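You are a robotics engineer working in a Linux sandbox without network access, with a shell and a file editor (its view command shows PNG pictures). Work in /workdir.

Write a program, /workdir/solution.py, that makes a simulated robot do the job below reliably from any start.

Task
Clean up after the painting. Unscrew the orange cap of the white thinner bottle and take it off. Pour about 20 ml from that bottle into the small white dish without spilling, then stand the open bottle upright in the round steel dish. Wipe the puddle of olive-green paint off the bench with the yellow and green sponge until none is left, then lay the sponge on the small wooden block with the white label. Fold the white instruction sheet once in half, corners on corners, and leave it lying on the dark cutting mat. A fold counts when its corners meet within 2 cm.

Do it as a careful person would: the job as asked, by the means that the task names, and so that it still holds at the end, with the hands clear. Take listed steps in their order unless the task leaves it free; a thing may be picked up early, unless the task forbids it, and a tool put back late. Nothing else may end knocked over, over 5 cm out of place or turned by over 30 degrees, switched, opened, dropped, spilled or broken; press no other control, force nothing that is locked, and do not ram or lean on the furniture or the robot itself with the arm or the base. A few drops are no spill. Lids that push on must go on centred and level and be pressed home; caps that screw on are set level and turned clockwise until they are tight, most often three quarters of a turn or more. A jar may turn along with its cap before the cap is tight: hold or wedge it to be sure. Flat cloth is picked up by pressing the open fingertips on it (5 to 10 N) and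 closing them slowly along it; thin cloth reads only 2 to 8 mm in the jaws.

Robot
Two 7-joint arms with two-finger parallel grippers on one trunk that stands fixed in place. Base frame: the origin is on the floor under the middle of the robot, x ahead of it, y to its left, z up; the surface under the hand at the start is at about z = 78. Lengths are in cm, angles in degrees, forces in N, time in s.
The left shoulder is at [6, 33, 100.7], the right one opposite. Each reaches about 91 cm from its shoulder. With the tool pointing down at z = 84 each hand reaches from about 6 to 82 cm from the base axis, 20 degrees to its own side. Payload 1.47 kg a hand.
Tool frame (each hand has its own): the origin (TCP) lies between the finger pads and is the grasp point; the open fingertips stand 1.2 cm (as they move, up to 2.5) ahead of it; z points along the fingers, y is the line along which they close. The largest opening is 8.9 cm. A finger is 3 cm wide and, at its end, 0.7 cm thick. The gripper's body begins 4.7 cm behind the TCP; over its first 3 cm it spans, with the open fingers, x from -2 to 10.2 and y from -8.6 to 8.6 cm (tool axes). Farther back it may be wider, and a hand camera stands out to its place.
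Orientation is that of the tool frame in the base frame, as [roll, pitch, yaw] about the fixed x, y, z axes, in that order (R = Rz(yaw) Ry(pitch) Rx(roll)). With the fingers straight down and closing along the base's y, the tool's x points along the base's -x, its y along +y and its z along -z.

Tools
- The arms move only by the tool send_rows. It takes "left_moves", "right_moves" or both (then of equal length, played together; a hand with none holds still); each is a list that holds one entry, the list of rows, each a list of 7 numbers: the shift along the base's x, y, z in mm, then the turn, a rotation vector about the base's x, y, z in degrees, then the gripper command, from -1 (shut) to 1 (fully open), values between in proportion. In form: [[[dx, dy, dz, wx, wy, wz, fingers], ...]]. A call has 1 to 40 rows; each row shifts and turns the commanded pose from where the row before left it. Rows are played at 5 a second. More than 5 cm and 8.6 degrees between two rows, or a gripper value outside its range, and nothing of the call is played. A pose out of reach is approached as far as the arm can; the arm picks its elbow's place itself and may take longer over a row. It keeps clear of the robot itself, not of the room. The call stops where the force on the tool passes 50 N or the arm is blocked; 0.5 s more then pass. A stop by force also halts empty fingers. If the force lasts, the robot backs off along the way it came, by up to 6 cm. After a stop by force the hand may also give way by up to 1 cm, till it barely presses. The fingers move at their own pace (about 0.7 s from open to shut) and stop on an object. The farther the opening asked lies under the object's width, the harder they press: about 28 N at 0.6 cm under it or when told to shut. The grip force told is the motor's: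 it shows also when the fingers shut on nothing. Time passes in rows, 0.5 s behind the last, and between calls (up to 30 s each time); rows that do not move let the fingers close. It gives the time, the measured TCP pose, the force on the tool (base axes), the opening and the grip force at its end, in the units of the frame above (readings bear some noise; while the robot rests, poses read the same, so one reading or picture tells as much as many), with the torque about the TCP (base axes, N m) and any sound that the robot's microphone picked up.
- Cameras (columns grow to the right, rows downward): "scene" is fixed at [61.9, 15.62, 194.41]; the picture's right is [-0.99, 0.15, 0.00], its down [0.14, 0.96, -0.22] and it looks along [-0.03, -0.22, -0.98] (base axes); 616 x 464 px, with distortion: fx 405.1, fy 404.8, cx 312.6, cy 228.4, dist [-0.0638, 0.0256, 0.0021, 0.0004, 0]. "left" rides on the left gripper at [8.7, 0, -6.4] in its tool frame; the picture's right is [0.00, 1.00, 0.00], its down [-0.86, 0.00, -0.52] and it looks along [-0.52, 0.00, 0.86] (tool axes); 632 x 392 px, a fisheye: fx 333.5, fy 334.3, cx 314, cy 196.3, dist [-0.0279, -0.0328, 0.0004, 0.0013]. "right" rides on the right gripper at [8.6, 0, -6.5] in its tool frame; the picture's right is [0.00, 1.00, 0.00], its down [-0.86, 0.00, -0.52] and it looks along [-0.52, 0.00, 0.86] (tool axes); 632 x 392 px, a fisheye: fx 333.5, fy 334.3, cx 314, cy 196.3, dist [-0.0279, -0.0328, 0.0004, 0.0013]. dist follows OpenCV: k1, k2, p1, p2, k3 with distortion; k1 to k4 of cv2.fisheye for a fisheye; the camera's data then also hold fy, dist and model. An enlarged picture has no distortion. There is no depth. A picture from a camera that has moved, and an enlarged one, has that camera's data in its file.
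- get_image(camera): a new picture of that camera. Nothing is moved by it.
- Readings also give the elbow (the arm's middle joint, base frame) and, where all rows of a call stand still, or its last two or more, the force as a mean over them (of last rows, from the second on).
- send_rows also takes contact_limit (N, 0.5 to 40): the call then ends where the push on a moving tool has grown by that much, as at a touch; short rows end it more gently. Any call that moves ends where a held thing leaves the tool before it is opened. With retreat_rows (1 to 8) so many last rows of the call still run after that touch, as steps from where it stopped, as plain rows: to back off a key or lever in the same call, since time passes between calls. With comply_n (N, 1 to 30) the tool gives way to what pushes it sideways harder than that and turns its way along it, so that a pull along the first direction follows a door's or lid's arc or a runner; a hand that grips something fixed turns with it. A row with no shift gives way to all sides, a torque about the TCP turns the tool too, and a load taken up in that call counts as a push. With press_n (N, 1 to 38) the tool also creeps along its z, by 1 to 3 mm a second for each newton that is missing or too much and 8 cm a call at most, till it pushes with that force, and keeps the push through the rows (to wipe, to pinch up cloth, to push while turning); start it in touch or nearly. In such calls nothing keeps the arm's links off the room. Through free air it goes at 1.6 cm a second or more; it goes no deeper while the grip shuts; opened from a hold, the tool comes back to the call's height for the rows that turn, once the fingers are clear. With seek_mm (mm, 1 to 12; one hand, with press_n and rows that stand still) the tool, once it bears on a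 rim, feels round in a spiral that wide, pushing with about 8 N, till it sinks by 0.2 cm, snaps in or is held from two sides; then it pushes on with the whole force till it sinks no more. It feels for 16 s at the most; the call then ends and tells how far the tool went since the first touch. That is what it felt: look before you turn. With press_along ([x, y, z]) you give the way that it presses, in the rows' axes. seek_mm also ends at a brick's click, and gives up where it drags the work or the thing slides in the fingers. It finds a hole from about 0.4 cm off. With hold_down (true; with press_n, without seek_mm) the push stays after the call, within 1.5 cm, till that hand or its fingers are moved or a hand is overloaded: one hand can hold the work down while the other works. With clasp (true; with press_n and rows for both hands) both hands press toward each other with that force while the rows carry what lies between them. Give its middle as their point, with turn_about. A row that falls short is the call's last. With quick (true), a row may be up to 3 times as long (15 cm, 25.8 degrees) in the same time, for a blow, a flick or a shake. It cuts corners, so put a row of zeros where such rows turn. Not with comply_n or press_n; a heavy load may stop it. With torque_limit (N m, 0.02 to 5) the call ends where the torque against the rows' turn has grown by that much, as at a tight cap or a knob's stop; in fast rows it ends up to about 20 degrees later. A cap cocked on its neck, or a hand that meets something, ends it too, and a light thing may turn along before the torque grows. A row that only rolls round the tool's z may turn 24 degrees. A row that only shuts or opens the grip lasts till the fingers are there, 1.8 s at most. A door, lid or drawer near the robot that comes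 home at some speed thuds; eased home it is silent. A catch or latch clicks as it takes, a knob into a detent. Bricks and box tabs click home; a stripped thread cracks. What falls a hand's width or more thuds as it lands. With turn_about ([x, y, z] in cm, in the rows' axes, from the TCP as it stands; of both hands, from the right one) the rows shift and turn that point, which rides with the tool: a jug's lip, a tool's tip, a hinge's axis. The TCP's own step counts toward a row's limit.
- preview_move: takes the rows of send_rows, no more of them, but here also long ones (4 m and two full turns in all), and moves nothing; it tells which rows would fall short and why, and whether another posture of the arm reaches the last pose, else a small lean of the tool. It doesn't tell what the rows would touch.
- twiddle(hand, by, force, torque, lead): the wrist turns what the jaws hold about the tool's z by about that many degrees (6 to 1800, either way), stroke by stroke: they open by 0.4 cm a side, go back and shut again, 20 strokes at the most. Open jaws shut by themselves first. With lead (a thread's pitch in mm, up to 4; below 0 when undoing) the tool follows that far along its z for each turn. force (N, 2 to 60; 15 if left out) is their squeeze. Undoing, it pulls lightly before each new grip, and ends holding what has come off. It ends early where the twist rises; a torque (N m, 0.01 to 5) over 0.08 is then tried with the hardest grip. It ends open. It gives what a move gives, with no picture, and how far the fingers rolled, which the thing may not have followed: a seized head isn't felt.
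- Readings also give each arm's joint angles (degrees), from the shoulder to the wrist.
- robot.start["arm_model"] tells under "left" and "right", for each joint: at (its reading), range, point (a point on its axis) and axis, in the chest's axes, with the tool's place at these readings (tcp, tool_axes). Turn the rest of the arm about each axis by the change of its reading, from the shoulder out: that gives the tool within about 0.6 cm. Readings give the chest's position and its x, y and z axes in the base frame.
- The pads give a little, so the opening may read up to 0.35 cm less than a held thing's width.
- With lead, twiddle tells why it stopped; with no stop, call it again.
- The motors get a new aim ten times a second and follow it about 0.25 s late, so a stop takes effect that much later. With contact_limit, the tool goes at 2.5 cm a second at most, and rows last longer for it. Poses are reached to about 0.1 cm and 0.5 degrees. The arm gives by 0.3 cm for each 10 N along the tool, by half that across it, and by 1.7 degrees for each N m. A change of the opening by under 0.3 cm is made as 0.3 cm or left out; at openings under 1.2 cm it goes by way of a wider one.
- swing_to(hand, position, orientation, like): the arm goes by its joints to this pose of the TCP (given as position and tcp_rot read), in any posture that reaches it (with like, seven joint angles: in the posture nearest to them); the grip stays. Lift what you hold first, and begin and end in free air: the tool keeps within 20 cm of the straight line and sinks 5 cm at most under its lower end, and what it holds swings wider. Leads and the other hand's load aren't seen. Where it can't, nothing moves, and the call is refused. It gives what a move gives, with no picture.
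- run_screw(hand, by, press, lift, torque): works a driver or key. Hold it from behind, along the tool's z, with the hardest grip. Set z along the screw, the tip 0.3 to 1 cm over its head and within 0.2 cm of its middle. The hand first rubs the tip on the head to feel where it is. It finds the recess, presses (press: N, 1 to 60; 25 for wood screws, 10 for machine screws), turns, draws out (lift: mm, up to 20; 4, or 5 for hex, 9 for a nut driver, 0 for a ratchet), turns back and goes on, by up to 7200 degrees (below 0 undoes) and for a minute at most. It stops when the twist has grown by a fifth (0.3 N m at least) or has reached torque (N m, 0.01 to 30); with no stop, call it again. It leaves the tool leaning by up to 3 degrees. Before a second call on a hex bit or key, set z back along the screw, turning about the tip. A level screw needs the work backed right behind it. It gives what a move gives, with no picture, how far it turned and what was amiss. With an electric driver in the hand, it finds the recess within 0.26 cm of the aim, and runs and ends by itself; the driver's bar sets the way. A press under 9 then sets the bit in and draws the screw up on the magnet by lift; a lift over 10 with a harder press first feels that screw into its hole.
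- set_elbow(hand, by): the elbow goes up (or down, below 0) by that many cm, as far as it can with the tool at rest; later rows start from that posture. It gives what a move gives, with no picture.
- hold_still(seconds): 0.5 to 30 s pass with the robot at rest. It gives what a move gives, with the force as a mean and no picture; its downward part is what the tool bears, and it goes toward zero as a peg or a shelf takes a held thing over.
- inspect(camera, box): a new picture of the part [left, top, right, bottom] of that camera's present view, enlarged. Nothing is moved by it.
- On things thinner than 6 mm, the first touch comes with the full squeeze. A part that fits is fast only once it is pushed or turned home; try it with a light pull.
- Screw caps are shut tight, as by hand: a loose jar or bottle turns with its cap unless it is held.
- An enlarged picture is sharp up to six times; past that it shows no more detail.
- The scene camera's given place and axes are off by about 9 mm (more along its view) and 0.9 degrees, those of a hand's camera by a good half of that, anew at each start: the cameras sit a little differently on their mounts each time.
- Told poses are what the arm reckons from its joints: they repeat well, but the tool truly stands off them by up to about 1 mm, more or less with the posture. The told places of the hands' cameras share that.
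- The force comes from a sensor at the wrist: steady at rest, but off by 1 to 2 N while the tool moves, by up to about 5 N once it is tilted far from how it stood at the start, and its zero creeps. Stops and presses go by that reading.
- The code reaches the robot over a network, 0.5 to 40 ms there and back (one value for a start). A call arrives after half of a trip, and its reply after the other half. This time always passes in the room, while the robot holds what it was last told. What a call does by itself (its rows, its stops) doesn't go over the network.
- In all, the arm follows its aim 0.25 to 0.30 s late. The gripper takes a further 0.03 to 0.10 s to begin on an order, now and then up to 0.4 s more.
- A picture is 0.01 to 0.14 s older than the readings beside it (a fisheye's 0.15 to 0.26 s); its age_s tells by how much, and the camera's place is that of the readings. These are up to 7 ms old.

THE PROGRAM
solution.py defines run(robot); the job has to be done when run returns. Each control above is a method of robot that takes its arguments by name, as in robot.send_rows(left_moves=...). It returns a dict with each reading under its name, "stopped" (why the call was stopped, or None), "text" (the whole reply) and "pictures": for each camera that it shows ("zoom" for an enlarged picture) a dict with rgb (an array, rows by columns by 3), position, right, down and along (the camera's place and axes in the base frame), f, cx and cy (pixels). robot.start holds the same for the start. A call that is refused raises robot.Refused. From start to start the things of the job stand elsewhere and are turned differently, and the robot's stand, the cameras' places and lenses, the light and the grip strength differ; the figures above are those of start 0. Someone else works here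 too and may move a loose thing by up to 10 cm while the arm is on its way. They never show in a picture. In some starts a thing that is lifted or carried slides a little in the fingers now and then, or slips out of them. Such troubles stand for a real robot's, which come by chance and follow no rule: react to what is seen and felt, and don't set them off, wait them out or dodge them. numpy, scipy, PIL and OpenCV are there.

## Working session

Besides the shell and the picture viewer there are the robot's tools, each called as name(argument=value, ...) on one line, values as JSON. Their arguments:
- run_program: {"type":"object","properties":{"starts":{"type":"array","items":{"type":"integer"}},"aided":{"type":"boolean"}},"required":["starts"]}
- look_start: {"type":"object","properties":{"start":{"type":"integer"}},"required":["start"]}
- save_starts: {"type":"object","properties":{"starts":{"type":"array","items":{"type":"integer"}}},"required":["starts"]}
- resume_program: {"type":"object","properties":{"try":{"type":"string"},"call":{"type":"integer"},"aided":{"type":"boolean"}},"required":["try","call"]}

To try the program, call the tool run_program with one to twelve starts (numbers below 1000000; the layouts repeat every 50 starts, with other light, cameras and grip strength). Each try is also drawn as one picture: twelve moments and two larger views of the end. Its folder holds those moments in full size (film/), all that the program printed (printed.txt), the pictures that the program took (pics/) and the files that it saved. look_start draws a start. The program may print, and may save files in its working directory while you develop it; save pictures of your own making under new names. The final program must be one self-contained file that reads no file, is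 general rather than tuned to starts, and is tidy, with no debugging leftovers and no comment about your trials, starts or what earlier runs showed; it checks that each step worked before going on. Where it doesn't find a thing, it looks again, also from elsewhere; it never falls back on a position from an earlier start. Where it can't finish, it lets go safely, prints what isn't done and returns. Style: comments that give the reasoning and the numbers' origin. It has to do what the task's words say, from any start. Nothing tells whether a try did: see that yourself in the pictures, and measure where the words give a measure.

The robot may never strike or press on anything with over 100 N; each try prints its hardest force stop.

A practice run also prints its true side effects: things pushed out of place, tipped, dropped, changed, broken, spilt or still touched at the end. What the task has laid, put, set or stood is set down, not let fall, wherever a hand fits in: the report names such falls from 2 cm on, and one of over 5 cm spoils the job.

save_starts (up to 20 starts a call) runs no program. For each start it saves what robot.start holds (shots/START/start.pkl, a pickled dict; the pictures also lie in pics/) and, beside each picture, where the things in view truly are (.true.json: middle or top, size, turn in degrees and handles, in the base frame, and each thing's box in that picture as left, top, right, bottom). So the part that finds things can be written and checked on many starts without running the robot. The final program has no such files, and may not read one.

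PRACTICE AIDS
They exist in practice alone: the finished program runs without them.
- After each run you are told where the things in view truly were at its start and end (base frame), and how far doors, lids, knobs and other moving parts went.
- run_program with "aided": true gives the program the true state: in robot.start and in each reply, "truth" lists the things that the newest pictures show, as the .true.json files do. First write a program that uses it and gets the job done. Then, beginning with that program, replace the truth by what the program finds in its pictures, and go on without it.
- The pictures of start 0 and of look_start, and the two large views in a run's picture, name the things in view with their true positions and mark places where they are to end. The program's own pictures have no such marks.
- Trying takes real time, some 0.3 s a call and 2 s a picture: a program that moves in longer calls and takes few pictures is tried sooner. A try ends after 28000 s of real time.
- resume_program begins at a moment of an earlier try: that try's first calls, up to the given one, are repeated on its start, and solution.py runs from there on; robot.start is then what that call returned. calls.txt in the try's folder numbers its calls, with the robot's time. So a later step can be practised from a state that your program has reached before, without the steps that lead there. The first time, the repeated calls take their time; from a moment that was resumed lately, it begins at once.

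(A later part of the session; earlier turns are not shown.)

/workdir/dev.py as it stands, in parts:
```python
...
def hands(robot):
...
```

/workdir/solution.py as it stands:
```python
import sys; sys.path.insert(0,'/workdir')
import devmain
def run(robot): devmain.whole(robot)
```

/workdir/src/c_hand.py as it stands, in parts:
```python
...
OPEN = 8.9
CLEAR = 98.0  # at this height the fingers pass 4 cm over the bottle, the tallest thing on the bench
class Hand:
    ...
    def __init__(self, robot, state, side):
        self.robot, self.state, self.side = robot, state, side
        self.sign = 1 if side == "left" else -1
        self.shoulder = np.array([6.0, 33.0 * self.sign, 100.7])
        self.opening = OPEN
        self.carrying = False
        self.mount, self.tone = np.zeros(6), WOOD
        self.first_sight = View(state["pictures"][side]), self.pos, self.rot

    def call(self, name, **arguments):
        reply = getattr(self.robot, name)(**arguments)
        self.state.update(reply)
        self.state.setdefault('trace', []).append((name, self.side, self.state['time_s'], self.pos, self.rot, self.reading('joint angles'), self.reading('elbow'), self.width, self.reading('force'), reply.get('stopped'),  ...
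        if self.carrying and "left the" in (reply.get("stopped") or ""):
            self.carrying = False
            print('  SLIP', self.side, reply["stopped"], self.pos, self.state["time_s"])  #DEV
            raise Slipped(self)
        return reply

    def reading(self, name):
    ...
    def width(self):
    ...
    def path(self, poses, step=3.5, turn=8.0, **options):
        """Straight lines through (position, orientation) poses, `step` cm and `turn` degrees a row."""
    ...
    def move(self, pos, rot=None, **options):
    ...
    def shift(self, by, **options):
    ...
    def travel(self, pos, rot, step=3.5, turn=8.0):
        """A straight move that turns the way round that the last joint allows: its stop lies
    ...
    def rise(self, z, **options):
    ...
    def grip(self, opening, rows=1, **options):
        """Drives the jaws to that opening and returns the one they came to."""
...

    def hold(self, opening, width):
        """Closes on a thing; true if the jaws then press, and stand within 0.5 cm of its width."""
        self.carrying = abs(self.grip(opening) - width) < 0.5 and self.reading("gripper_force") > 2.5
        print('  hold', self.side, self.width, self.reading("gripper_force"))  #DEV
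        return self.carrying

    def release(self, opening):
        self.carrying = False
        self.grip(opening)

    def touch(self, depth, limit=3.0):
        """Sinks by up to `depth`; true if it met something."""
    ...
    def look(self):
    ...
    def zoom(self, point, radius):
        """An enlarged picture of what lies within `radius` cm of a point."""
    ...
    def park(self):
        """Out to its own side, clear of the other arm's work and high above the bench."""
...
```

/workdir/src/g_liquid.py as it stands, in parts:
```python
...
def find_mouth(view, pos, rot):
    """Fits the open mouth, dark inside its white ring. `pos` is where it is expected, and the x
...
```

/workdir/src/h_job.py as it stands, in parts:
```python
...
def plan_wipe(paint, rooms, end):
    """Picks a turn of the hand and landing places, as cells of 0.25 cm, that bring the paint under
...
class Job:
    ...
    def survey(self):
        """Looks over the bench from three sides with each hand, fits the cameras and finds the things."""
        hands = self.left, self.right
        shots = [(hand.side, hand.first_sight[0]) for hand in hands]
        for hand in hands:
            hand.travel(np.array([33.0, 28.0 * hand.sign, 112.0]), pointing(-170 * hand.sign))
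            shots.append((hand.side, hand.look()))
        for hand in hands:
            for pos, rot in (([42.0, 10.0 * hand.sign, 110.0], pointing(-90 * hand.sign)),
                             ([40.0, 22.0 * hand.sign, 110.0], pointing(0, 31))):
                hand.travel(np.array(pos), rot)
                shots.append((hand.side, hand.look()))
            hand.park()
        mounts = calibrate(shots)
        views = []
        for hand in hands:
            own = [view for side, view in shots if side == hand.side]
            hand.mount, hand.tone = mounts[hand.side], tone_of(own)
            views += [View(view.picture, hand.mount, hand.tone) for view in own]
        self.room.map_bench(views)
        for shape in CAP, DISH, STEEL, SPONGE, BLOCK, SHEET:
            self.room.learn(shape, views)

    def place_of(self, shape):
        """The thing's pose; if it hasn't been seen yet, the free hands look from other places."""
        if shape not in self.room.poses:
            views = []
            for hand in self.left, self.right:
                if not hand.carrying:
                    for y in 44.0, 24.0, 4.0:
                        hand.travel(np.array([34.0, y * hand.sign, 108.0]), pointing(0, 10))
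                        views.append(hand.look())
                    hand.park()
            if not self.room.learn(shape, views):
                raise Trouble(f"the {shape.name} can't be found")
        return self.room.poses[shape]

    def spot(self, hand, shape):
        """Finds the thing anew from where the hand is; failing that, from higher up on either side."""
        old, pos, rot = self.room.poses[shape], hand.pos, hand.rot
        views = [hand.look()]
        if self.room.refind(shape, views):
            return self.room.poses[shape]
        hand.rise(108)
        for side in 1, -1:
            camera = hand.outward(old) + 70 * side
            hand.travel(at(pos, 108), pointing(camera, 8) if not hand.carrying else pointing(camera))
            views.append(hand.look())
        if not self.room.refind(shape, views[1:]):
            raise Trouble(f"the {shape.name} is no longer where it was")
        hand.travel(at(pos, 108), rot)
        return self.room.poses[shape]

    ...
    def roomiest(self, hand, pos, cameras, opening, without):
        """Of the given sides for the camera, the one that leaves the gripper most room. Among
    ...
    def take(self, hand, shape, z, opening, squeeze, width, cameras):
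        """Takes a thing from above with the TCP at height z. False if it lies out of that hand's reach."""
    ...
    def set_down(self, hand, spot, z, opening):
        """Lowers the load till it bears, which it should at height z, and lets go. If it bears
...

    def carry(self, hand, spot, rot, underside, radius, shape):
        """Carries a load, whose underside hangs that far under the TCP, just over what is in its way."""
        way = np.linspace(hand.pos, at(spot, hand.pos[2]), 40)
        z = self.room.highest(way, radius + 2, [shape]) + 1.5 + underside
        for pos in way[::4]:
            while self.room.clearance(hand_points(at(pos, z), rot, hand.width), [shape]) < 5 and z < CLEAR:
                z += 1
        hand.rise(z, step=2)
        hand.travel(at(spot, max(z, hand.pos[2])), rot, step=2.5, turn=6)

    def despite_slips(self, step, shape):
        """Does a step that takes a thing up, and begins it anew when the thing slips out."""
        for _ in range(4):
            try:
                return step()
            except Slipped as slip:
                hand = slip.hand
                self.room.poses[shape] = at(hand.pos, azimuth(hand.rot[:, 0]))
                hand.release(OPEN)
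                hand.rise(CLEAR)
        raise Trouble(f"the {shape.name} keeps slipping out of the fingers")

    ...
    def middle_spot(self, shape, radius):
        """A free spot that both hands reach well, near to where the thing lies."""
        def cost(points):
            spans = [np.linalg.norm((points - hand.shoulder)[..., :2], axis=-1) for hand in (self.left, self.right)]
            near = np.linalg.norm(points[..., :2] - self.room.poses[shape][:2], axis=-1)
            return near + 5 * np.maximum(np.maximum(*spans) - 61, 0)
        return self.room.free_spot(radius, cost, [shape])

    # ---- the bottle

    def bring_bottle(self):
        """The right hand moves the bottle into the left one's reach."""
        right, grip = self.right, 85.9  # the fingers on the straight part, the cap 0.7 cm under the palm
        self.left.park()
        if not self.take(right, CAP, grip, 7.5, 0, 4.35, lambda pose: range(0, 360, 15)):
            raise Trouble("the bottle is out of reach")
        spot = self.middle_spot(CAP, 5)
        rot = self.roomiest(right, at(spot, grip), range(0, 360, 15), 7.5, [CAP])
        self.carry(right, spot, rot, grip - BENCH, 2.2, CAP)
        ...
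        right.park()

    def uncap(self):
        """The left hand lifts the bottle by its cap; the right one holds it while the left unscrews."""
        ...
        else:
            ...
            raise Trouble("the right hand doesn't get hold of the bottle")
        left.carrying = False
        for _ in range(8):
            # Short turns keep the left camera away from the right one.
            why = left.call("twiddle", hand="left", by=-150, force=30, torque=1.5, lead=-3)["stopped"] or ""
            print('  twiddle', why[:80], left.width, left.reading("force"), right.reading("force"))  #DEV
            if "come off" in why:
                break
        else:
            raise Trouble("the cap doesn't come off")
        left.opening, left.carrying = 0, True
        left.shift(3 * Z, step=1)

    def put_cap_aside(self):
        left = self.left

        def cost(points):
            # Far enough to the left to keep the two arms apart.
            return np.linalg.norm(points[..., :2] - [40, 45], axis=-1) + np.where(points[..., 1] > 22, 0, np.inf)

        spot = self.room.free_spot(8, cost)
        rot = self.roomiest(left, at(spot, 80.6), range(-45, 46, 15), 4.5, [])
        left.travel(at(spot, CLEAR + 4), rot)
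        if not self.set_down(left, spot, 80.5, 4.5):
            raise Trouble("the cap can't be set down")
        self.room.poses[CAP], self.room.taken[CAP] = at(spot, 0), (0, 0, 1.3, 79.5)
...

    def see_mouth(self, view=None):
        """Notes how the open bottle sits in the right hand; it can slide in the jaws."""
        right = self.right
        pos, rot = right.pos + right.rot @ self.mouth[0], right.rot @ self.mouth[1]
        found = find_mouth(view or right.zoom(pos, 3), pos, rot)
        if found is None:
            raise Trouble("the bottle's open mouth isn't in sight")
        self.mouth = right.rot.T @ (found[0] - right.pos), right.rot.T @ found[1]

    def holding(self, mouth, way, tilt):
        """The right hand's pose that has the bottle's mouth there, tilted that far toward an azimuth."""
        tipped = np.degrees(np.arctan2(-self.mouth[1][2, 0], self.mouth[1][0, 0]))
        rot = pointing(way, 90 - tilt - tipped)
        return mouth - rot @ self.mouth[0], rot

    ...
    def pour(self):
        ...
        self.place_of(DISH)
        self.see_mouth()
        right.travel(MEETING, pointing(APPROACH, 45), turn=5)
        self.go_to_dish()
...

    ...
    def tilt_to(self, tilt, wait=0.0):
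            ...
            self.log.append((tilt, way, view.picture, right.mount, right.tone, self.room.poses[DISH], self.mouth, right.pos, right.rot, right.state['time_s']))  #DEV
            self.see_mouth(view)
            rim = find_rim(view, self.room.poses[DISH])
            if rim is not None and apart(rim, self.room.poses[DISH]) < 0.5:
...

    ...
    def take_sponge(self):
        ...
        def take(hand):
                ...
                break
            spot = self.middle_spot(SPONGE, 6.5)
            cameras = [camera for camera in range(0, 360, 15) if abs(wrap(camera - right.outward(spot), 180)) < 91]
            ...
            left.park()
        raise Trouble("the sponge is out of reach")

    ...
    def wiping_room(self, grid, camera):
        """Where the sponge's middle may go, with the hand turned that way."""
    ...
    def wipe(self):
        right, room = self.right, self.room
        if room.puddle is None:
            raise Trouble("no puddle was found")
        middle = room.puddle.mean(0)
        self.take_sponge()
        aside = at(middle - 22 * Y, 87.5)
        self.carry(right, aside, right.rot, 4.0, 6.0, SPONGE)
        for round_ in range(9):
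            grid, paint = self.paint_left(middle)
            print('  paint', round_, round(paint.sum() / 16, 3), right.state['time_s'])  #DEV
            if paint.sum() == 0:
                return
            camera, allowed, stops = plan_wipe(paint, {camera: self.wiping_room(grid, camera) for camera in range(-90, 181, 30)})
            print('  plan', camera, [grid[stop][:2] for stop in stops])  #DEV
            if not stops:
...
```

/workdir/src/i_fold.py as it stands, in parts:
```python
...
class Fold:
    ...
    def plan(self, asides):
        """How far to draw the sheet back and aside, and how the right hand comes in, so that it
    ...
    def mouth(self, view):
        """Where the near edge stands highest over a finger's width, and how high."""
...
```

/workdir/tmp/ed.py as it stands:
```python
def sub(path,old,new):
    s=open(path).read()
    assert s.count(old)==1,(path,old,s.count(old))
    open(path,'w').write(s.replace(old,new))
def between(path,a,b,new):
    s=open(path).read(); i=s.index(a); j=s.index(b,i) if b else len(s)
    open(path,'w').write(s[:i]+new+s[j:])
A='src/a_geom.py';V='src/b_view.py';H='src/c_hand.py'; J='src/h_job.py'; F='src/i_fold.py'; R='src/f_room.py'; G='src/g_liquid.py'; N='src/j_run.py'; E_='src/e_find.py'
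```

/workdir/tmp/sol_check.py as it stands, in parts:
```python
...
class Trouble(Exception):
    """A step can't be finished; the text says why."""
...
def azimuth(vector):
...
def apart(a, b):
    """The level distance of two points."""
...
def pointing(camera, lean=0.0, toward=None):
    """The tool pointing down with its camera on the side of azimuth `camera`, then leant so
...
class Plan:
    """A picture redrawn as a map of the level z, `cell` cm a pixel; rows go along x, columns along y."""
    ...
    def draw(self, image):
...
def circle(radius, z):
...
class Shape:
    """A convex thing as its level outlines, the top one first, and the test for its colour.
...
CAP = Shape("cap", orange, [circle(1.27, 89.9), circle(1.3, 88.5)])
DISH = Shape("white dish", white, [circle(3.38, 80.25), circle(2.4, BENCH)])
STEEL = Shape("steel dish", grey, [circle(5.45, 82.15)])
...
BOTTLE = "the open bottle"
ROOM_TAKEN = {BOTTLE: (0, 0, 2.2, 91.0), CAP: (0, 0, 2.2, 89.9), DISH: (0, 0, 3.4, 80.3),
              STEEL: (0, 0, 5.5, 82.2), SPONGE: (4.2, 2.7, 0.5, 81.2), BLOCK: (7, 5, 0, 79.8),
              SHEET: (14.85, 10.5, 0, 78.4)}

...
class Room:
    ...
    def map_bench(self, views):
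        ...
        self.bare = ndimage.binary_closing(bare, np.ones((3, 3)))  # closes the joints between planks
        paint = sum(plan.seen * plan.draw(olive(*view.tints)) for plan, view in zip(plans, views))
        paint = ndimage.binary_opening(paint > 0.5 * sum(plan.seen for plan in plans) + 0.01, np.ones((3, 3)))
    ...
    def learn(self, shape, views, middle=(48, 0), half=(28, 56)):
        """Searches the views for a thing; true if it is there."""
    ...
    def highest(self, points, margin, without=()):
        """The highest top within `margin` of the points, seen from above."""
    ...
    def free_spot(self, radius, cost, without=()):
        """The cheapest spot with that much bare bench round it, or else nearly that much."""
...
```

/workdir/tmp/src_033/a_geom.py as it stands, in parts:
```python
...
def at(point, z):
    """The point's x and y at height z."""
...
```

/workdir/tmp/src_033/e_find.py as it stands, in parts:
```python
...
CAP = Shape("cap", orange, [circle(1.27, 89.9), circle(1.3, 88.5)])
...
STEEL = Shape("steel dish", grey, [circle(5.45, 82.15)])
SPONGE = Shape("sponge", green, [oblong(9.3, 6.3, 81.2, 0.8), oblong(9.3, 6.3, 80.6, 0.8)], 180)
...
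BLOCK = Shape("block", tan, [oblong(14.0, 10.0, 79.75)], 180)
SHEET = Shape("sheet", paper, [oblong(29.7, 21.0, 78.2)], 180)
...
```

```bash
cd /workdir && python - <<'E'
import sys; sys.path.insert(0,'tmp')
from ed import *
# ---- hand: know the held width
sub(H,"        self.carrying = False\n        self.mount","        self.carrying = False\n        self.held_width = 0.0\n        self.mount")
sub(H,'''        if self.carrying and "left the" in (reply.get("stopped") or ""):
''','''        if self.carrying and ("left the" in (reply.get("stopped") or "") or not self.presses(self.held_width, 0.9)):
''')
sub(H,'''self.pos, self.state["time_s"])  #DEV''','''self.pos, self.state["time_s"], self.width, self.reading("gripper_force"))  #DEV''')
sub(H,"self.width, self.reading('force'), reply","(self.width, float(self.reading('gripper_force'))), self.reading('force'), reply")
between(H,'    def hold(self','    def release','''    def presses(self, width, slack):
        """Whether the jaws press on something of about that width."""
        return abs(self.width - width) < slack and self.reading("gripper_force") > 1.5

    def hold(self, opening, width):
        """Closes on a thing of that width; true if the jaws then have it."""
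        self.held_width = self.grip(opening)
        self.carrying = self.presses(width, 0.5)
        print('  hold', self.side, self.width, self.reading("gripper_force"))  #DEV
        return self.carrying

''')
sub(E_,'''DISH = Shape(''','''LOOSE_CAP = Shape("loose cap", orange, [circle(1.27, 79.45), circle(1.3, BENCH)])
DISH = Shape(''')
sub(R,"CAP: (0, 0, 2.2, 89.9), DISH: (0, 0, 3.4, 80.3),\n              STEEL: (0, 0, 5.5, 82.2), SPONGE: (4.2, 2.7, 0.5, 81.2), BLOCK: (7, 5, 0, 79.8),\n              SHEET","CAP: (0, 0, 2.2, 89.9), LOOSE_CAP: (0, 0, 1.3, 79.5),\n              DISH: (0, 0, 3.4, 80.3), STEEL: (0, 0, 5.5, 82.2), SPONGE: (4.2, 2.7, 0.5, 81.2),\n              BLOCK: (7, 5, 0, 79.8), SHEET")
# ---- looking around
between(J,'    def place_of(self','    def spot(self','''    def look_around(self):
        """New views of the bench, taken by the hands that are free."""
        views = []
        for hand in self.left, self.right:
            if not hand.carrying:
                for y in 44.0, 24.0, 4.0:
                    hand.travel(np.array([34.0, y * hand.sign, 112.0]), pointing(0, 10))
                    views.append(hand.look())
                hand.park()
        return views

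    def place_of(self, shape):
        """The thing's pose; if it hasn't been seen yet, it is looked for from other places."""
        if shape not in self.room.poses and not self.room.learn(shape, self.look_around()):
            raise Trouble(f"the {shape.name} can't be found")
        return self.room.poses[shape]

''')
between(J,'    def despite_slips','    # ---- the bottle','''    def put_on_bench(self, hand, shape, z, opening, room, cameras, cost):
        """Sets the load down on the cheapest spot with that much room round it, and parks the hand."""
        for _ in range(3):
            spot = self.room.free_spot(room, cost, [shape])
            rot = self.roomiest(hand, at(spot, z), cameras, opening, [shape])
            self.carry(hand, spot, rot, z - BENCH, shape)
            if self.set_down(hand, spot, z, opening):
                self.room.poses[shape] = at(spot, azimuth(rot[:, 0]))
                return hand.park()
            self.room.bare &= np.linalg.norm(self.room.bench - spot, axis=-1) > room  # something has been put there
        raise Trouble(f"the {shape.name} can't be set down")

    def between_hands(self, shape):
        """The cost of spots that both hands should reach well, near to where the thing lies."""
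        def cost(points):
            spans = [np.linalg.norm((points - hand.shoulder)[..., :2], axis=-1) for hand in (self.left, self.right)]
            near = np.linalg.norm(points[..., :2] - self.room.poses[shape][:2], axis=-1)
            return near + 5 * np.maximum(np.maximum(*spans) - 61, 0)
        return cost

    def despite_slips(self, step, shape):
        """Does a step that takes a thing up, and begins it anew when the thing slips out."""
        for _ in range(4):
            try:
                return step()
            except Slipped as slip:
                self.room.poses[shape] = at(slip.hand.pos, azimuth(slip.hand.rot[:, 0]))
                self.clear_hands()
        raise Trouble(f"the {shape.name} keeps slipping out of the fingers")

    def clear_hands(self):
        """Stands whatever a hand still holds on a free spot, and parks both hands."""
        for hand in self.left, self.right:
            if hand.carrying:
                spot = self.room.free_spot(7, lambda points: np.abs(np.linalg.norm(points - hand.shoulder, axis=-1) - 55))
                hand.rise(CLEAR + 8)  # a bottle that hangs by its neck then passes over the dishes
                hand.move(at(spot, hand.pos[2]), step=2)
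                hand.touch(hand.pos[2] - BENCH)
            if hand.pos[2] < CLEAR + 9:
                hand.release(OPEN)
                hand.shift(-5 * hand.rot[:, 2], step=2)
            hand.park()

''')
sub(J,"def carry(self, hand, spot, rot, underside, radius, shape):","def carry(self, hand, spot, rot, underside, shape):")
sub(J,"self.room.highest(way, radius + 2, [shape])","self.room.highest(way, shape.radius + 3, [shape])")
between(J,'''        spot = self.middle_spot(CAP, 5)''','    def uncap','''        self.put_on_bench(right, CAP, grip, 7.5, 5, range(0, 360, 15), self.between_hands(CAP))

''')
between(J,'''        left.carrying = False
        for _ in range(8):''','    def see_mouth','''        left.carrying = False
        for _ in range(8):
            # Short turns keep the left camera away from the right one.
            why = left.call("twiddle", hand="left", by=-150, force=30, torque=1.5, lead=-3)["stopped"] or ""
            print('  twiddle', why[:80], left.width, left.reading("force"), right.reading("force"))  #DEV
            if "come off" in why:
                on_neck, left.opening = left.pos, 0
                left.shift(3 * Z, step=1)
                if left.hold(0, 2.56) or self.see_mouth():
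                    return
                left.release(5.5)  # it has slipped back on the neck
                left.move(on_neck, step=1)
        raise Trouble("the cap doesn't come off")

    def put_cap_aside(self):
        """Lays the cap far enough to the left to keep the two arms apart."""
        def cost(points):
            return np.linalg.norm(points[..., :2] - [40, 45], axis=-1) + np.where(points[..., 1] > 22, 0, np.inf)

        left = self.left
        if left.carrying or self.take(left, LOOSE_CAP, 80.8, 5.5, 0, 2.56, lambda pose: range(0, 360, 15)):
            self.put_on_bench(left, LOOSE_CAP, 80.5, 4.5, 8, range(-45, 46, 15), cost)

''')
between(J,'    def see_mouth','    def holding','''    def see_mouth(self, view=None):
        """Notes how the open bottle sits in the right hand, where it can slide. False if the mouth isn't seen."""
        right = self.right
        pos, rot = right.pos + right.rot @ self.mouth[0], right.rot @ self.mouth[1]
        found = find_mouth(view or right.zoom(pos, 3), pos, rot)
        if found is not None:
            self.mouth = right.rot.T @ (found[0] - right.pos), right.rot.T @ found[1]
        return found is not None

    def follow_mouth(self, view=None):
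        if not self.see_mouth(view) and not self.see_mouth():
            raise Trouble("the bottle's open mouth isn't in sight")

''')
s=open(J).read()
s=s.replace("        self.see_mouth()\n","        self.follow_mouth()\n").replace("            self.see_mouth(view)\n","            self.follow_mouth(view)\n")
open(J,'w').write(s)
between(J,'''            spot = self.middle_spot(SPONGE, 6.5)''','''        raise Trouble("the sponge is out of reach")''','''            self.put_on_bench(left, SPONGE, 81.8, OPEN, 6.5, range(0, 360, 15), self.between_hands(SPONGE))
''')
sub(J,"self.carry(right, aside, right.rot, 4.0, 6.0, SPONGE)","self.carry(right, aside, right.rot, 4.0, SPONGE)")
sub(J,'''        if room.puddle is None:
            raise Trouble("no puddle was found")
''','''        if room.puddle is None:
            room.find_puddle(self.look_around())
        if room.puddle is None:
            raise Trouble("no puddle was found")
''')
sub(J,'''            if paint.sum() == 0:
                return
            camera, allowed, stops = plan_wipe(paint, {camera: self.wiping_room(grid, camera) for camera in range(-90, 181, 30)})
''','''            if round_ == 0:
                # The paint may have drawn together; the faint film that it leaves is wiped as well.
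                paint = np.maximum(paint, np.linalg.norm(grid[:, :, None] - room.puddle, axis=-1).min(-1) < 0.4)
            if paint.sum() == 0:
                return
            rooms = {camera: self.wiping_room(grid, camera) for camera in range(-90, 181, 30)}
            camera, allowed, stops = plan_wipe(paint, rooms, (-1) ** round_)
''')
sub(J,"for round_ in range(9):","for round_ in range(12):")
sub(R,'''        paint = sum(plan.seen * plan.draw(olive''','''
    def find_puddle(self, views):
        plans = [Plan(view, (48, 0), (32, 62), BENCH, 0.5) for view in views]
        paint = sum(plan.seen * plan.draw(olive''')
sub(J,"        self.room.map_bench(views)\n","        self.room.map_bench(views)\n        self.room.find_puddle(views)\n")
E
cat src/j_run.py; grep -n "def take_sponge" -A22 src/h_job.py
```

```text
from i_fold import *


# --------------------------------------------------------------- the whole job

def run(robot):
    job = Job(robot)
    run.job = job  #DEV
    undone = []

    def attempt(what, step, *arguments):
        """Does one step; true if it worked."""
        try:
            step(*arguments)
            print('DONE', what, job.left.state['time_s'])  #DEV
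            return True
        except (Trouble, robot.Refused) as trouble:
            import traceback; print('FAIL', what, repr(trouble), traceback.format_exc().split('File ')[-2][:150].replace('\n', ' '))  #DEV
            undone.append(f"{what} ({trouble})")
            return False

    if not attempt("the whole job", job.survey):
        print("Not done:", undone[0])
        return
    if attempt("opening the bottle, and so pouring and standing it in the steel dish", job.despite_slips, job.uncap, CAP):
        attempt("laying the cap aside", job.put_cap_aside)
        attempt("pouring 20 ml into the white dish", job.pour)
        attempt("standing the bottle in the steel dish", job.stand_bottle)
    attempt("clearing the hands", job.clear_hands)
    attempt("wiping up the paint", job.despite_slips, job.wipe, SPONGE)
    attempt("laying the sponge on the block", job.despite_slips, job.lay_sponge, SPONGE)
    attempt("clearing the hands", job.clear_hands)
    attempt("folding the sheet", Fold(job).run)
    attempt("clearing the hands", job.clear_hands)
    print("Not done: " + "; ".join(undone) if undone else "The job is done.")
408:    def take_sponge(self):
409-        """Ends with the sponge in the right hand; the left one fetches it if need be."""
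410-        def take(hand):
411-            # Across its narrow side, squeezed by a quarter: a harder grip pops it out.
412-            return self.take(hand, SPONGE, 81.3, OPEN, 4.4, 4.6, lambda pose: [pose[2], pose[2] + 180])
413-
414-        left, right = self.left, self.right
415-        for _ in range(3):
416-            if take(right):
417-                del self.room.poses[SPONGE]
418-                right.shift(Z * 5.5, step=1.5)
419-                return
420-            right.park()
421-            if not take(left):
422-                break
423-            self.put_on_bench(left, SPONGE, 81.8, OPEN, 6.5, range(0, 360, 15), self.between_hands(SPONGE))
424-        raise Trouble("the sponge is out of reach")
425-
426-    def paint_left(self, middle):
427-        """The places where the left camera sees paint, on a grid round the puddle's middle."""
428-        left = self.left
429-        left.travel(*vantage(middle, 40, pointing(left.outward(middle), 23)))  # from straight above, past the bottle
430-        view = left.zoom(middle, 15)
```

```bash
cd /workdir; ls; ls src tmp; wc -l src/*; cat build.py
```

```text
__pycache__
build.py
data.py
dev.py
devmain.py
exp_fold14.py
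expa.py
expb.py
lib.py
montage.py
pics
runs
shots
solution.py
src
start0
tmp
truth.py
v.sh
src:
__pycache__
a_geom.py
b_view.py
c_hand.py
d_calib.py
e_find.py
f_room.py
g_liquid.py
h_job.py
head.txt
i_fold.py
j_run.py

tmp:
alltruth.pkl
c1.py
c2.py
c3.py
c4.py
c5.py
d1.py
dev_solution.py
ed.py
fl.sh
hold.py
i_fold_old.py
i_fold_v2.py
k1.py
k2.py
k3.py
kin.py
l1.py
l2.py
logs.sh
m.png
m1.png
mounts.pkl
mouth.py
p2.py
p3.py
p4.py
plans.py
pr.py
prof.py
rooms.py
showfold.py
showpaint.py
sol_check.py
src_033
t1.py
trace.py
wl.sh
      0 src/__pycache__
     89 src/a_geom.py
     83 src/b_view.py
    178 src/c_hand.py
     94 src/d_calib.py
    157 src/e_find.py
    119 src/f_room.py
     85 src/g_liquid.py
    524 src/h_job.py
      7 src/head.txt
    335 src/i_fold.py
     35 src/j_run.py
   1706 total
import glob,re,sys
HEAD=open('/workdir/src/head.txt').read()
out=HEAD
for f in sorted(glob.glob('/workdir/src/[a-z]_*.py')):
    lines=[l for l in open(f).read().splitlines() if not re.match(r'from [a-z]_\w+ import \*',l) and '#DEV' not in l]
    out+='\n'.join(lines).strip('\n')+'\n\n\n'
out=re.sub(r'\n{4,}','\n\n\n',out); out=re.sub(r'\n\n\n(    )',r'\n\n\1',out)
open(sys.argv[1] if len(sys.argv)>1 else '/workdir/solution.py','w').write(out.rstrip('\n')+'\n')wc: src/__pycache__: Is a directory
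```

```bash
cd /workdir; cat src/head.txt; cat src/j_run.py; cat src/devmain.py 2>/dev/null
```

```text
"""Cleans up after the painting: opens the thinner bottle, pours 20 ml, stands the bottle in the
steel dish, wipes up the paint, lays the sponge on the block and folds the instruction sheet.

Lengths are in cm and angles in degrees, in the robot's base frame. All places come from the two
hand cameras. Each thing is looked at again just before a hand goes to it, since it may have been moved.
"""

from i_fold import *


# --------------------------------------------------------------- the whole job

def run(robot):
    job = Job(robot)
    run.job = job  #DEV
    undone = []

    def attempt(what, step, *arguments):
        """Does one step; true if it worked."""
        try:
            step(*arguments)
            print('DONE', what, job.left.state['time_s'])  #DEV
            return True
        except (Trouble, robot.Refused) as trouble:
            import traceback; print('FAIL', what, repr(trouble), traceback.format_exc().split('File ')[-2][:150].replace('\n', ' '))  #DEV
            undone.append(f"{what} ({trouble})")
            return False

    if not attempt("the whole job", job.survey):
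        print("Not done:", undone[0])
        return
    if attempt("opening the bottle, and so pouring and standing it in the steel dish", job.despite_slips, job.uncap, CAP):
        attempt("laying the cap aside", job.put_cap_aside)
        attempt("pouring 20 ml into the white dish", job.pour)
        attempt("standing the bottle in the steel dish", job.stand_bottle)
    attempt("clearing the hands", job.clear_hands)
    attempt("wiping up the paint", job.despite_slips, job.wipe, SPONGE)
    attempt("laying the sponge on the block", job.despite_slips, job.lay_sponge, SPONGE)
    attempt("clearing the hands", job.clear_hands)
    attempt("folding the sheet", Fold(job).run)
    attempt("clearing the hands", job.clear_hands)
    print("Not done: " + "; ".join(undone) if undone else "The job is done.")
```

```bash
cd /workdir; cat src/h_job.py | sed -n 1,270p
```

```text
from g_liquid import *


# --------------------------------------------------------------------- the job

# Where the hands meet, and the way the right one points there: well to the left of its forearm,
# as in pouring. In line with the forearm, the wrist could go over to its other side.
MEETING, APPROACH = np.array([52.0, 12.0, 98.0]), 80.0
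BOTTLE_HEIGHT = 11.6
DOSE = 20.0  # ml


def plan_wipe(paint, rooms, end):
    """Picks a turn of the hand and landing places, as cells of 0.25 cm, that bring the paint under
    the sponge. `rooms` tells for each turn where the sponge may go, `end` which end to prefer."""
    plans = []
    for camera, allowed in rooms.items():
        along, across = np.tensordot(matrix(-Z * camera)[:2, :2], np.mgrid[-22:23, -22:23] / 4, 1)
        inset = np.minimum(4.5 - np.abs(along), 3.0 - np.abs(across))
        # Paint is taken up best well inside the outline, but not under the middle, which the jaws squeeze.
        uptake = np.sqrt(np.clip(inset, 0, 3)) * (1 + ramp(np.abs(along), 1, 2.7) + 0.02 * end * along)
        rest, stops = paint.copy(), []
        while len(stops) < 4:
            gain = cv2.filter2D(rest, -1, uptake, borderType=cv2.BORDER_CONSTANT) * allowed
            stop = np.unravel_index(np.argmax(gain), gain.shape)
            if gain[stop] < 0.01:
                break
            stops.append(stop)
            landing = np.zeros_like(rest)
            landing[stop] = 1
            rest = rest * (cv2.filter2D(landing, -1, 1.0 * (inset > 0), borderType=cv2.BORDER_CONSTANT) < 0.5)
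        plans.append((rest.sum() / paint.sum() * 20 + len(stops) + abs(camera - 45) / 300, camera, allowed, stops))
    return min(plans, key=lambda plan: plan[0])[1:]


class Job:

    def __init__(self, robot):
        state = dict(robot.start)
        self.left, self.right = Hand(robot, state, "left"), Hand(robot, state, "right")
        self.room = Room()
        self.log = []  #DEV
        self.mouth = np.array([6.1, 0.0, 0.0]), np.eye(3)  # in the right tool's frame

    def other(self, hand):
        return self.right if hand is self.left else self.left

    # ---- looking

    def survey(self):
        """Looks over the bench from three sides with each hand, fits the cameras and finds the things."""
        hands = self.left, self.right
        shots = [(hand.side, hand.first_sight[0]) for hand in hands]
        for hand in hands:
            hand.travel(np.array([33.0, 28.0 * hand.sign, 112.0]), pointing(-170 * hand.sign))
            shots.append((hand.side, hand.look()))
        for hand in hands:
            for pos, rot in (([42.0, 10.0 * hand.sign, 110.0], pointing(-90 * hand.sign)),
                             ([40.0, 22.0 * hand.sign, 110.0], pointing(0, 31))):
                hand.travel(np.array(pos), rot)
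                shots.append((hand.side, hand.look()))
            hand.park()
        mounts = calibrate(shots)
        views = []
        for hand in hands:
            own = [view for side, view in shots if side == hand.side]
            hand.mount, hand.tone = mounts[hand.side], tone_of(own)
            views += [View(view.picture, hand.mount, hand.tone) for view in own]
        self.room.map_bench(views)
        self.room.find_puddle(views)
        for shape in CAP, DISH, STEEL, SPONGE, BLOCK, SHEET:
            self.room.learn(shape, views)

    def look_around(self):
        """New views of the bench, taken by the hands that are free."""
        views = []
        for hand in self.left, self.right:
            if not hand.carrying:
                for y in 44.0, 24.0, 4.0:
                    hand.travel(np.array([34.0, y * hand.sign, 112.0]), pointing(0, 10))
                    views.append(hand.look())
                hand.park()
        return views

    def place_of(self, shape):
        """The thing's pose; if it hasn't been seen yet, it is looked for from other places."""
        if shape not in self.room.poses and not self.room.learn(shape, self.look_around()):
            raise Trouble(f"the {shape.name} can't be found")
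        return self.room.poses[shape]

    def spot(self, hand, shape):
        """Finds the thing anew from where the hand is; failing that, from higher up on either side."""
        old, pos, rot = self.room.poses[shape], hand.pos, hand.rot
        views = [hand.look()]
        if self.room.refind(shape, views):
            return self.room.poses[shape]
        hand.rise(108)
        for side in 1, -1:
            camera = hand.outward(old) + 70 * side
            hand.travel(at(pos, 108), pointing(camera, 8) if not hand.carrying else pointing(camera))
            views.append(hand.look())
        if not self.room.refind(shape, views[1:]):
            raise Trouble(f"the {shape.name} is no longer where it was")
        hand.travel(at(pos, 108), rot)
        return self.room.poses[shape]

    # ---- taking and setting down

    def roomiest(self, hand, pos, cameras, opening, without):
        """Of the given sides for the camera, the one that leaves the gripper most room. Among
        roomy ones, that which keeps the last joint nearest to the middle of its range."""
        def merit(camera):
            room = self.room.clearance(hand_points(pos, pointing(camera), opening), without)
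            twist = abs(wrap(camera - hand.outward(pos)))
            return min(room, 2.5) - twist / 180 - 10 * (twist > 165)
        return pointing(max(cameras, key=merit))

    def take(self, hand, shape, z, opening, squeeze, width, cameras):
        """Takes a thing from above with the TCP at height z. False if it lies out of that hand's reach."""
        hover = max(shape.top + 6.5, 94.0)
        for _ in range(5):
            pose = self.place_of(shape)
            if not hand.reaches(pose):
                hand.rise(CLEAR)
                return False
            rot = self.roomiest(hand, at(pose, z), cameras(pose), opening, [shape])
            hand.opening = opening
            if apart(hand.pos, pose) > 2:
                hand.rise(CLEAR)
                hand.travel(at(pose, CLEAR), rot)
            hand.travel(at(pose, hover), rot)
            seen = self.spot(hand, shape)
            if apart(seen, pose) > 1.5 or shape.period and abs(wrap(seen[2] - pose[2], shape.period)) > 10:
                continue
            rot = self.roomiest(hand, at(seen, z), cameras(seen), opening, [shape])
            hand.travel(at(seen, hover - 2), rot)
            if not hand.move(at(seen, z), step=0.5, contact_limit=4) and hand.hold(squeeze, width):
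                return True
            hand.release(opening)
            hand.move(at(seen, hover), step=2)
        raise Trouble(f"the {shape.name} can't be gripped")

    def set_down(self, hand, spot, z, opening):
        """Lowers the load till it bears, which it should at height z, and lets go. If it bears
        at another height it is lifted again, and the result is false."""
        hand.move(at(spot, z + 2.5), step=2)
        touched = hand.touch(4.0, limit=2.5)
        print('  set down', touched, hand.pos[2] - z)  #DEV
        if not touched or not -1.0 < hand.pos[2] - z < 1.3:
            hand.shift(Z * 5, step=2)
            return False
        hand.release(opening)
        hand.shift(Z * 3, step=1.5)
        hand.rise(CLEAR)
        return True

    def carry(self, hand, spot, rot, underside, shape):
        """Carries a load, whose underside hangs that far under the TCP, just over what is in its way."""
        way = np.linspace(hand.pos, at(spot, hand.pos[2]), 40)
        z = self.room.highest(way, shape.radius + 3, [shape]) + 1.5 + underside
        for pos in way[::4]:
            while self.room.clearance(hand_points(at(pos, z), rot, hand.width), [shape]) < 5 and z < CLEAR:
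                z += 1
        hand.rise(z, step=2)
        hand.travel(at(spot, max(z, hand.pos[2])), rot, step=2.5, turn=6)

    def put_on_bench(self, hand, shape, z, opening, room, cameras, cost):
        """Sets the load down on the cheapest spot with that much room round it, and parks the hand."""
        for _ in range(3):
            spot = self.room.free_spot(room, cost, [shape])
            rot = self.roomiest(hand, at(spot, z), cameras, opening, [shape])
            self.carry(hand, spot, rot, z - BENCH, shape)
            if self.set_down(hand, spot, z, opening):
                self.room.poses[shape] = at(spot, azimuth(rot[:, 0]))
                return hand.park()
            self.room.bare &= np.linalg.norm(self.room.bench - spot, axis=-1) > room  # something has been put there
        raise Trouble(f"the {shape.name} can't be set down")

    def between_hands(self, shape):
        """The cost of spots that both hands should reach well, near to where the thing lies."""
        def cost(points):
            spans = [np.linalg.norm((points - hand.shoulder)[..., :2], axis=-1) for hand in (self.left, self.right)]
            near = np.linalg.norm(points[..., :2] - self.room.poses[shape][:2], axis=-1)
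            return near + 5 * np.maximum(np.maximum(*spans) - 61, 0)
        return cost

    def despite_slips(self, step, shape):
        """Does a step that takes a thing up, and begins it anew when the thing slips out."""
        for _ in range(4):
            try:
                return step()
            except Slipped as slip:
                self.room.poses[shape] = at(slip.hand.pos, azimuth(slip.hand.rot[:, 0]))
                self.clear_hands()
        raise Trouble(f"the {shape.name} keeps slipping out of the fingers")

    def clear_hands(self):
        """Stands whatever a hand still holds on a free spot, and parks both hands."""
        for hand in self.left, self.right:
            if hand.carrying:
                spot = self.room.free_spot(7, lambda points: np.abs(np.linalg.norm(points - hand.shoulder, axis=-1) - 55))
                hand.rise(CLEAR + 8)  # a bottle that hangs by its neck then passes over the dishes
                hand.move(at(spot, hand.pos[2]), step=2)
                hand.touch(hand.pos[2] - BENCH)
            if hand.pos[2] < CLEAR + 9:
                hand.release(OPEN)
                hand.shift(-5 * hand.rot[:, 2], step=2)
            hand.park()

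    # ---- the bottle

    def bring_bottle(self):
        """The right hand moves the bottle into the left one's reach."""
        right, grip = self.right, 85.9  # the fingers on the straight part, the cap 0.7 cm under the palm
        self.left.park()
        if not self.take(right, CAP, grip, 7.5, 0, 4.35, lambda pose: range(0, 360, 15)):
            raise Trouble("the bottle is out of reach")
        self.put_on_bench(right, CAP, grip, 7.5, 5, range(0, 360, 15), self.between_hands(CAP))

    def uncap(self):
        """The left hand lifts the bottle by its cap; the right one holds it while the left unscrews."""
        left, right = self.left, self.right
        for _ in range(3):
            if self.take(left, CAP, 90.6, 5.5, 0, 2.56, lambda pose: [APPROACH - 90]):
                break
            self.bring_bottle()
        else:
            raise Trouble("the bottle stays out of reach")
        over = MEETING + 7.1 * Z  # the right hand then grips 5.5 cm above the bottom, at the middle
        left.rise(over[2] - 6, step=2.5)
        left.travel(over, pointing(APPROACH - 90), step=2.5)
        del self.room.poses[CAP]
        level, ahead = pointing(APPROACH, 90), heading(APPROACH)
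        right.opening = OPEN
        right.travel(np.array([42.0, -25.0, 108.0]), pointing(APPROACH, 30))
        right.travel(MEETING - 9 * ahead + 2 * Z, pointing(APPROACH, 50))
        right.travel(MEETING - 7 * ahead, level)
        right.move(MEETING, level, step=1.5)
        if not right.hold(0, 4.35):
            raise Trouble("the right hand doesn't get hold of the bottle")
        left.carrying = False
        for _ in range(8):
            # Short turns keep the left camera away from the right one.
            why = left.call("twiddle", hand="left", by=-150, force=30, torque=1.5, lead=-3)["stopped"] or ""
            print('  twiddle', why[:80], left.width, left.reading("force"), right.reading("force"))  #DEV
            if "come off" in why:
                on_neck, left.opening = left.pos, 0
                left.shift(3 * Z, step=1)
                if left.hold(0, 2.56) or self.see_mouth():
                    return
                left.release(5.5)  # it has slipped back on the neck
                left.move(on_neck, step=1)
        raise Trouble("the cap doesn't come off")

    def put_cap_aside(self):
        """Lays the cap far enough to the left to keep the two arms apart."""
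        def cost(points):
            return np.linalg.norm(points[..., :2] - [40, 45], axis=-1) + np.where(points[..., 1] > 22, 0, np.inf)

        left = self.left
        if left.carrying or self.take(left, LOOSE_CAP, 80.8, 5.5, 0, 2.56, lambda pose: range(0, 360, 15)):
            self.put_on_bench(left, LOOSE_CAP, 80.5, 4.5, 8, range(-45, 46, 15), cost)

    def see_mouth(self, view=None):
        """Notes how the open bottle sits in the right hand, where it can slide. False if the mouth isn't seen."""
        right = self.right
        pos, rot = right.pos + right.rot @ self.mouth[0], right.rot @ self.mouth[1]
        found = find_mouth(view or right.zoom(pos, 3), pos, rot)
        if found is not None:
            self.mouth = right.rot.T @ (found[0] - right.pos), right.rot.T @ found[1]
```

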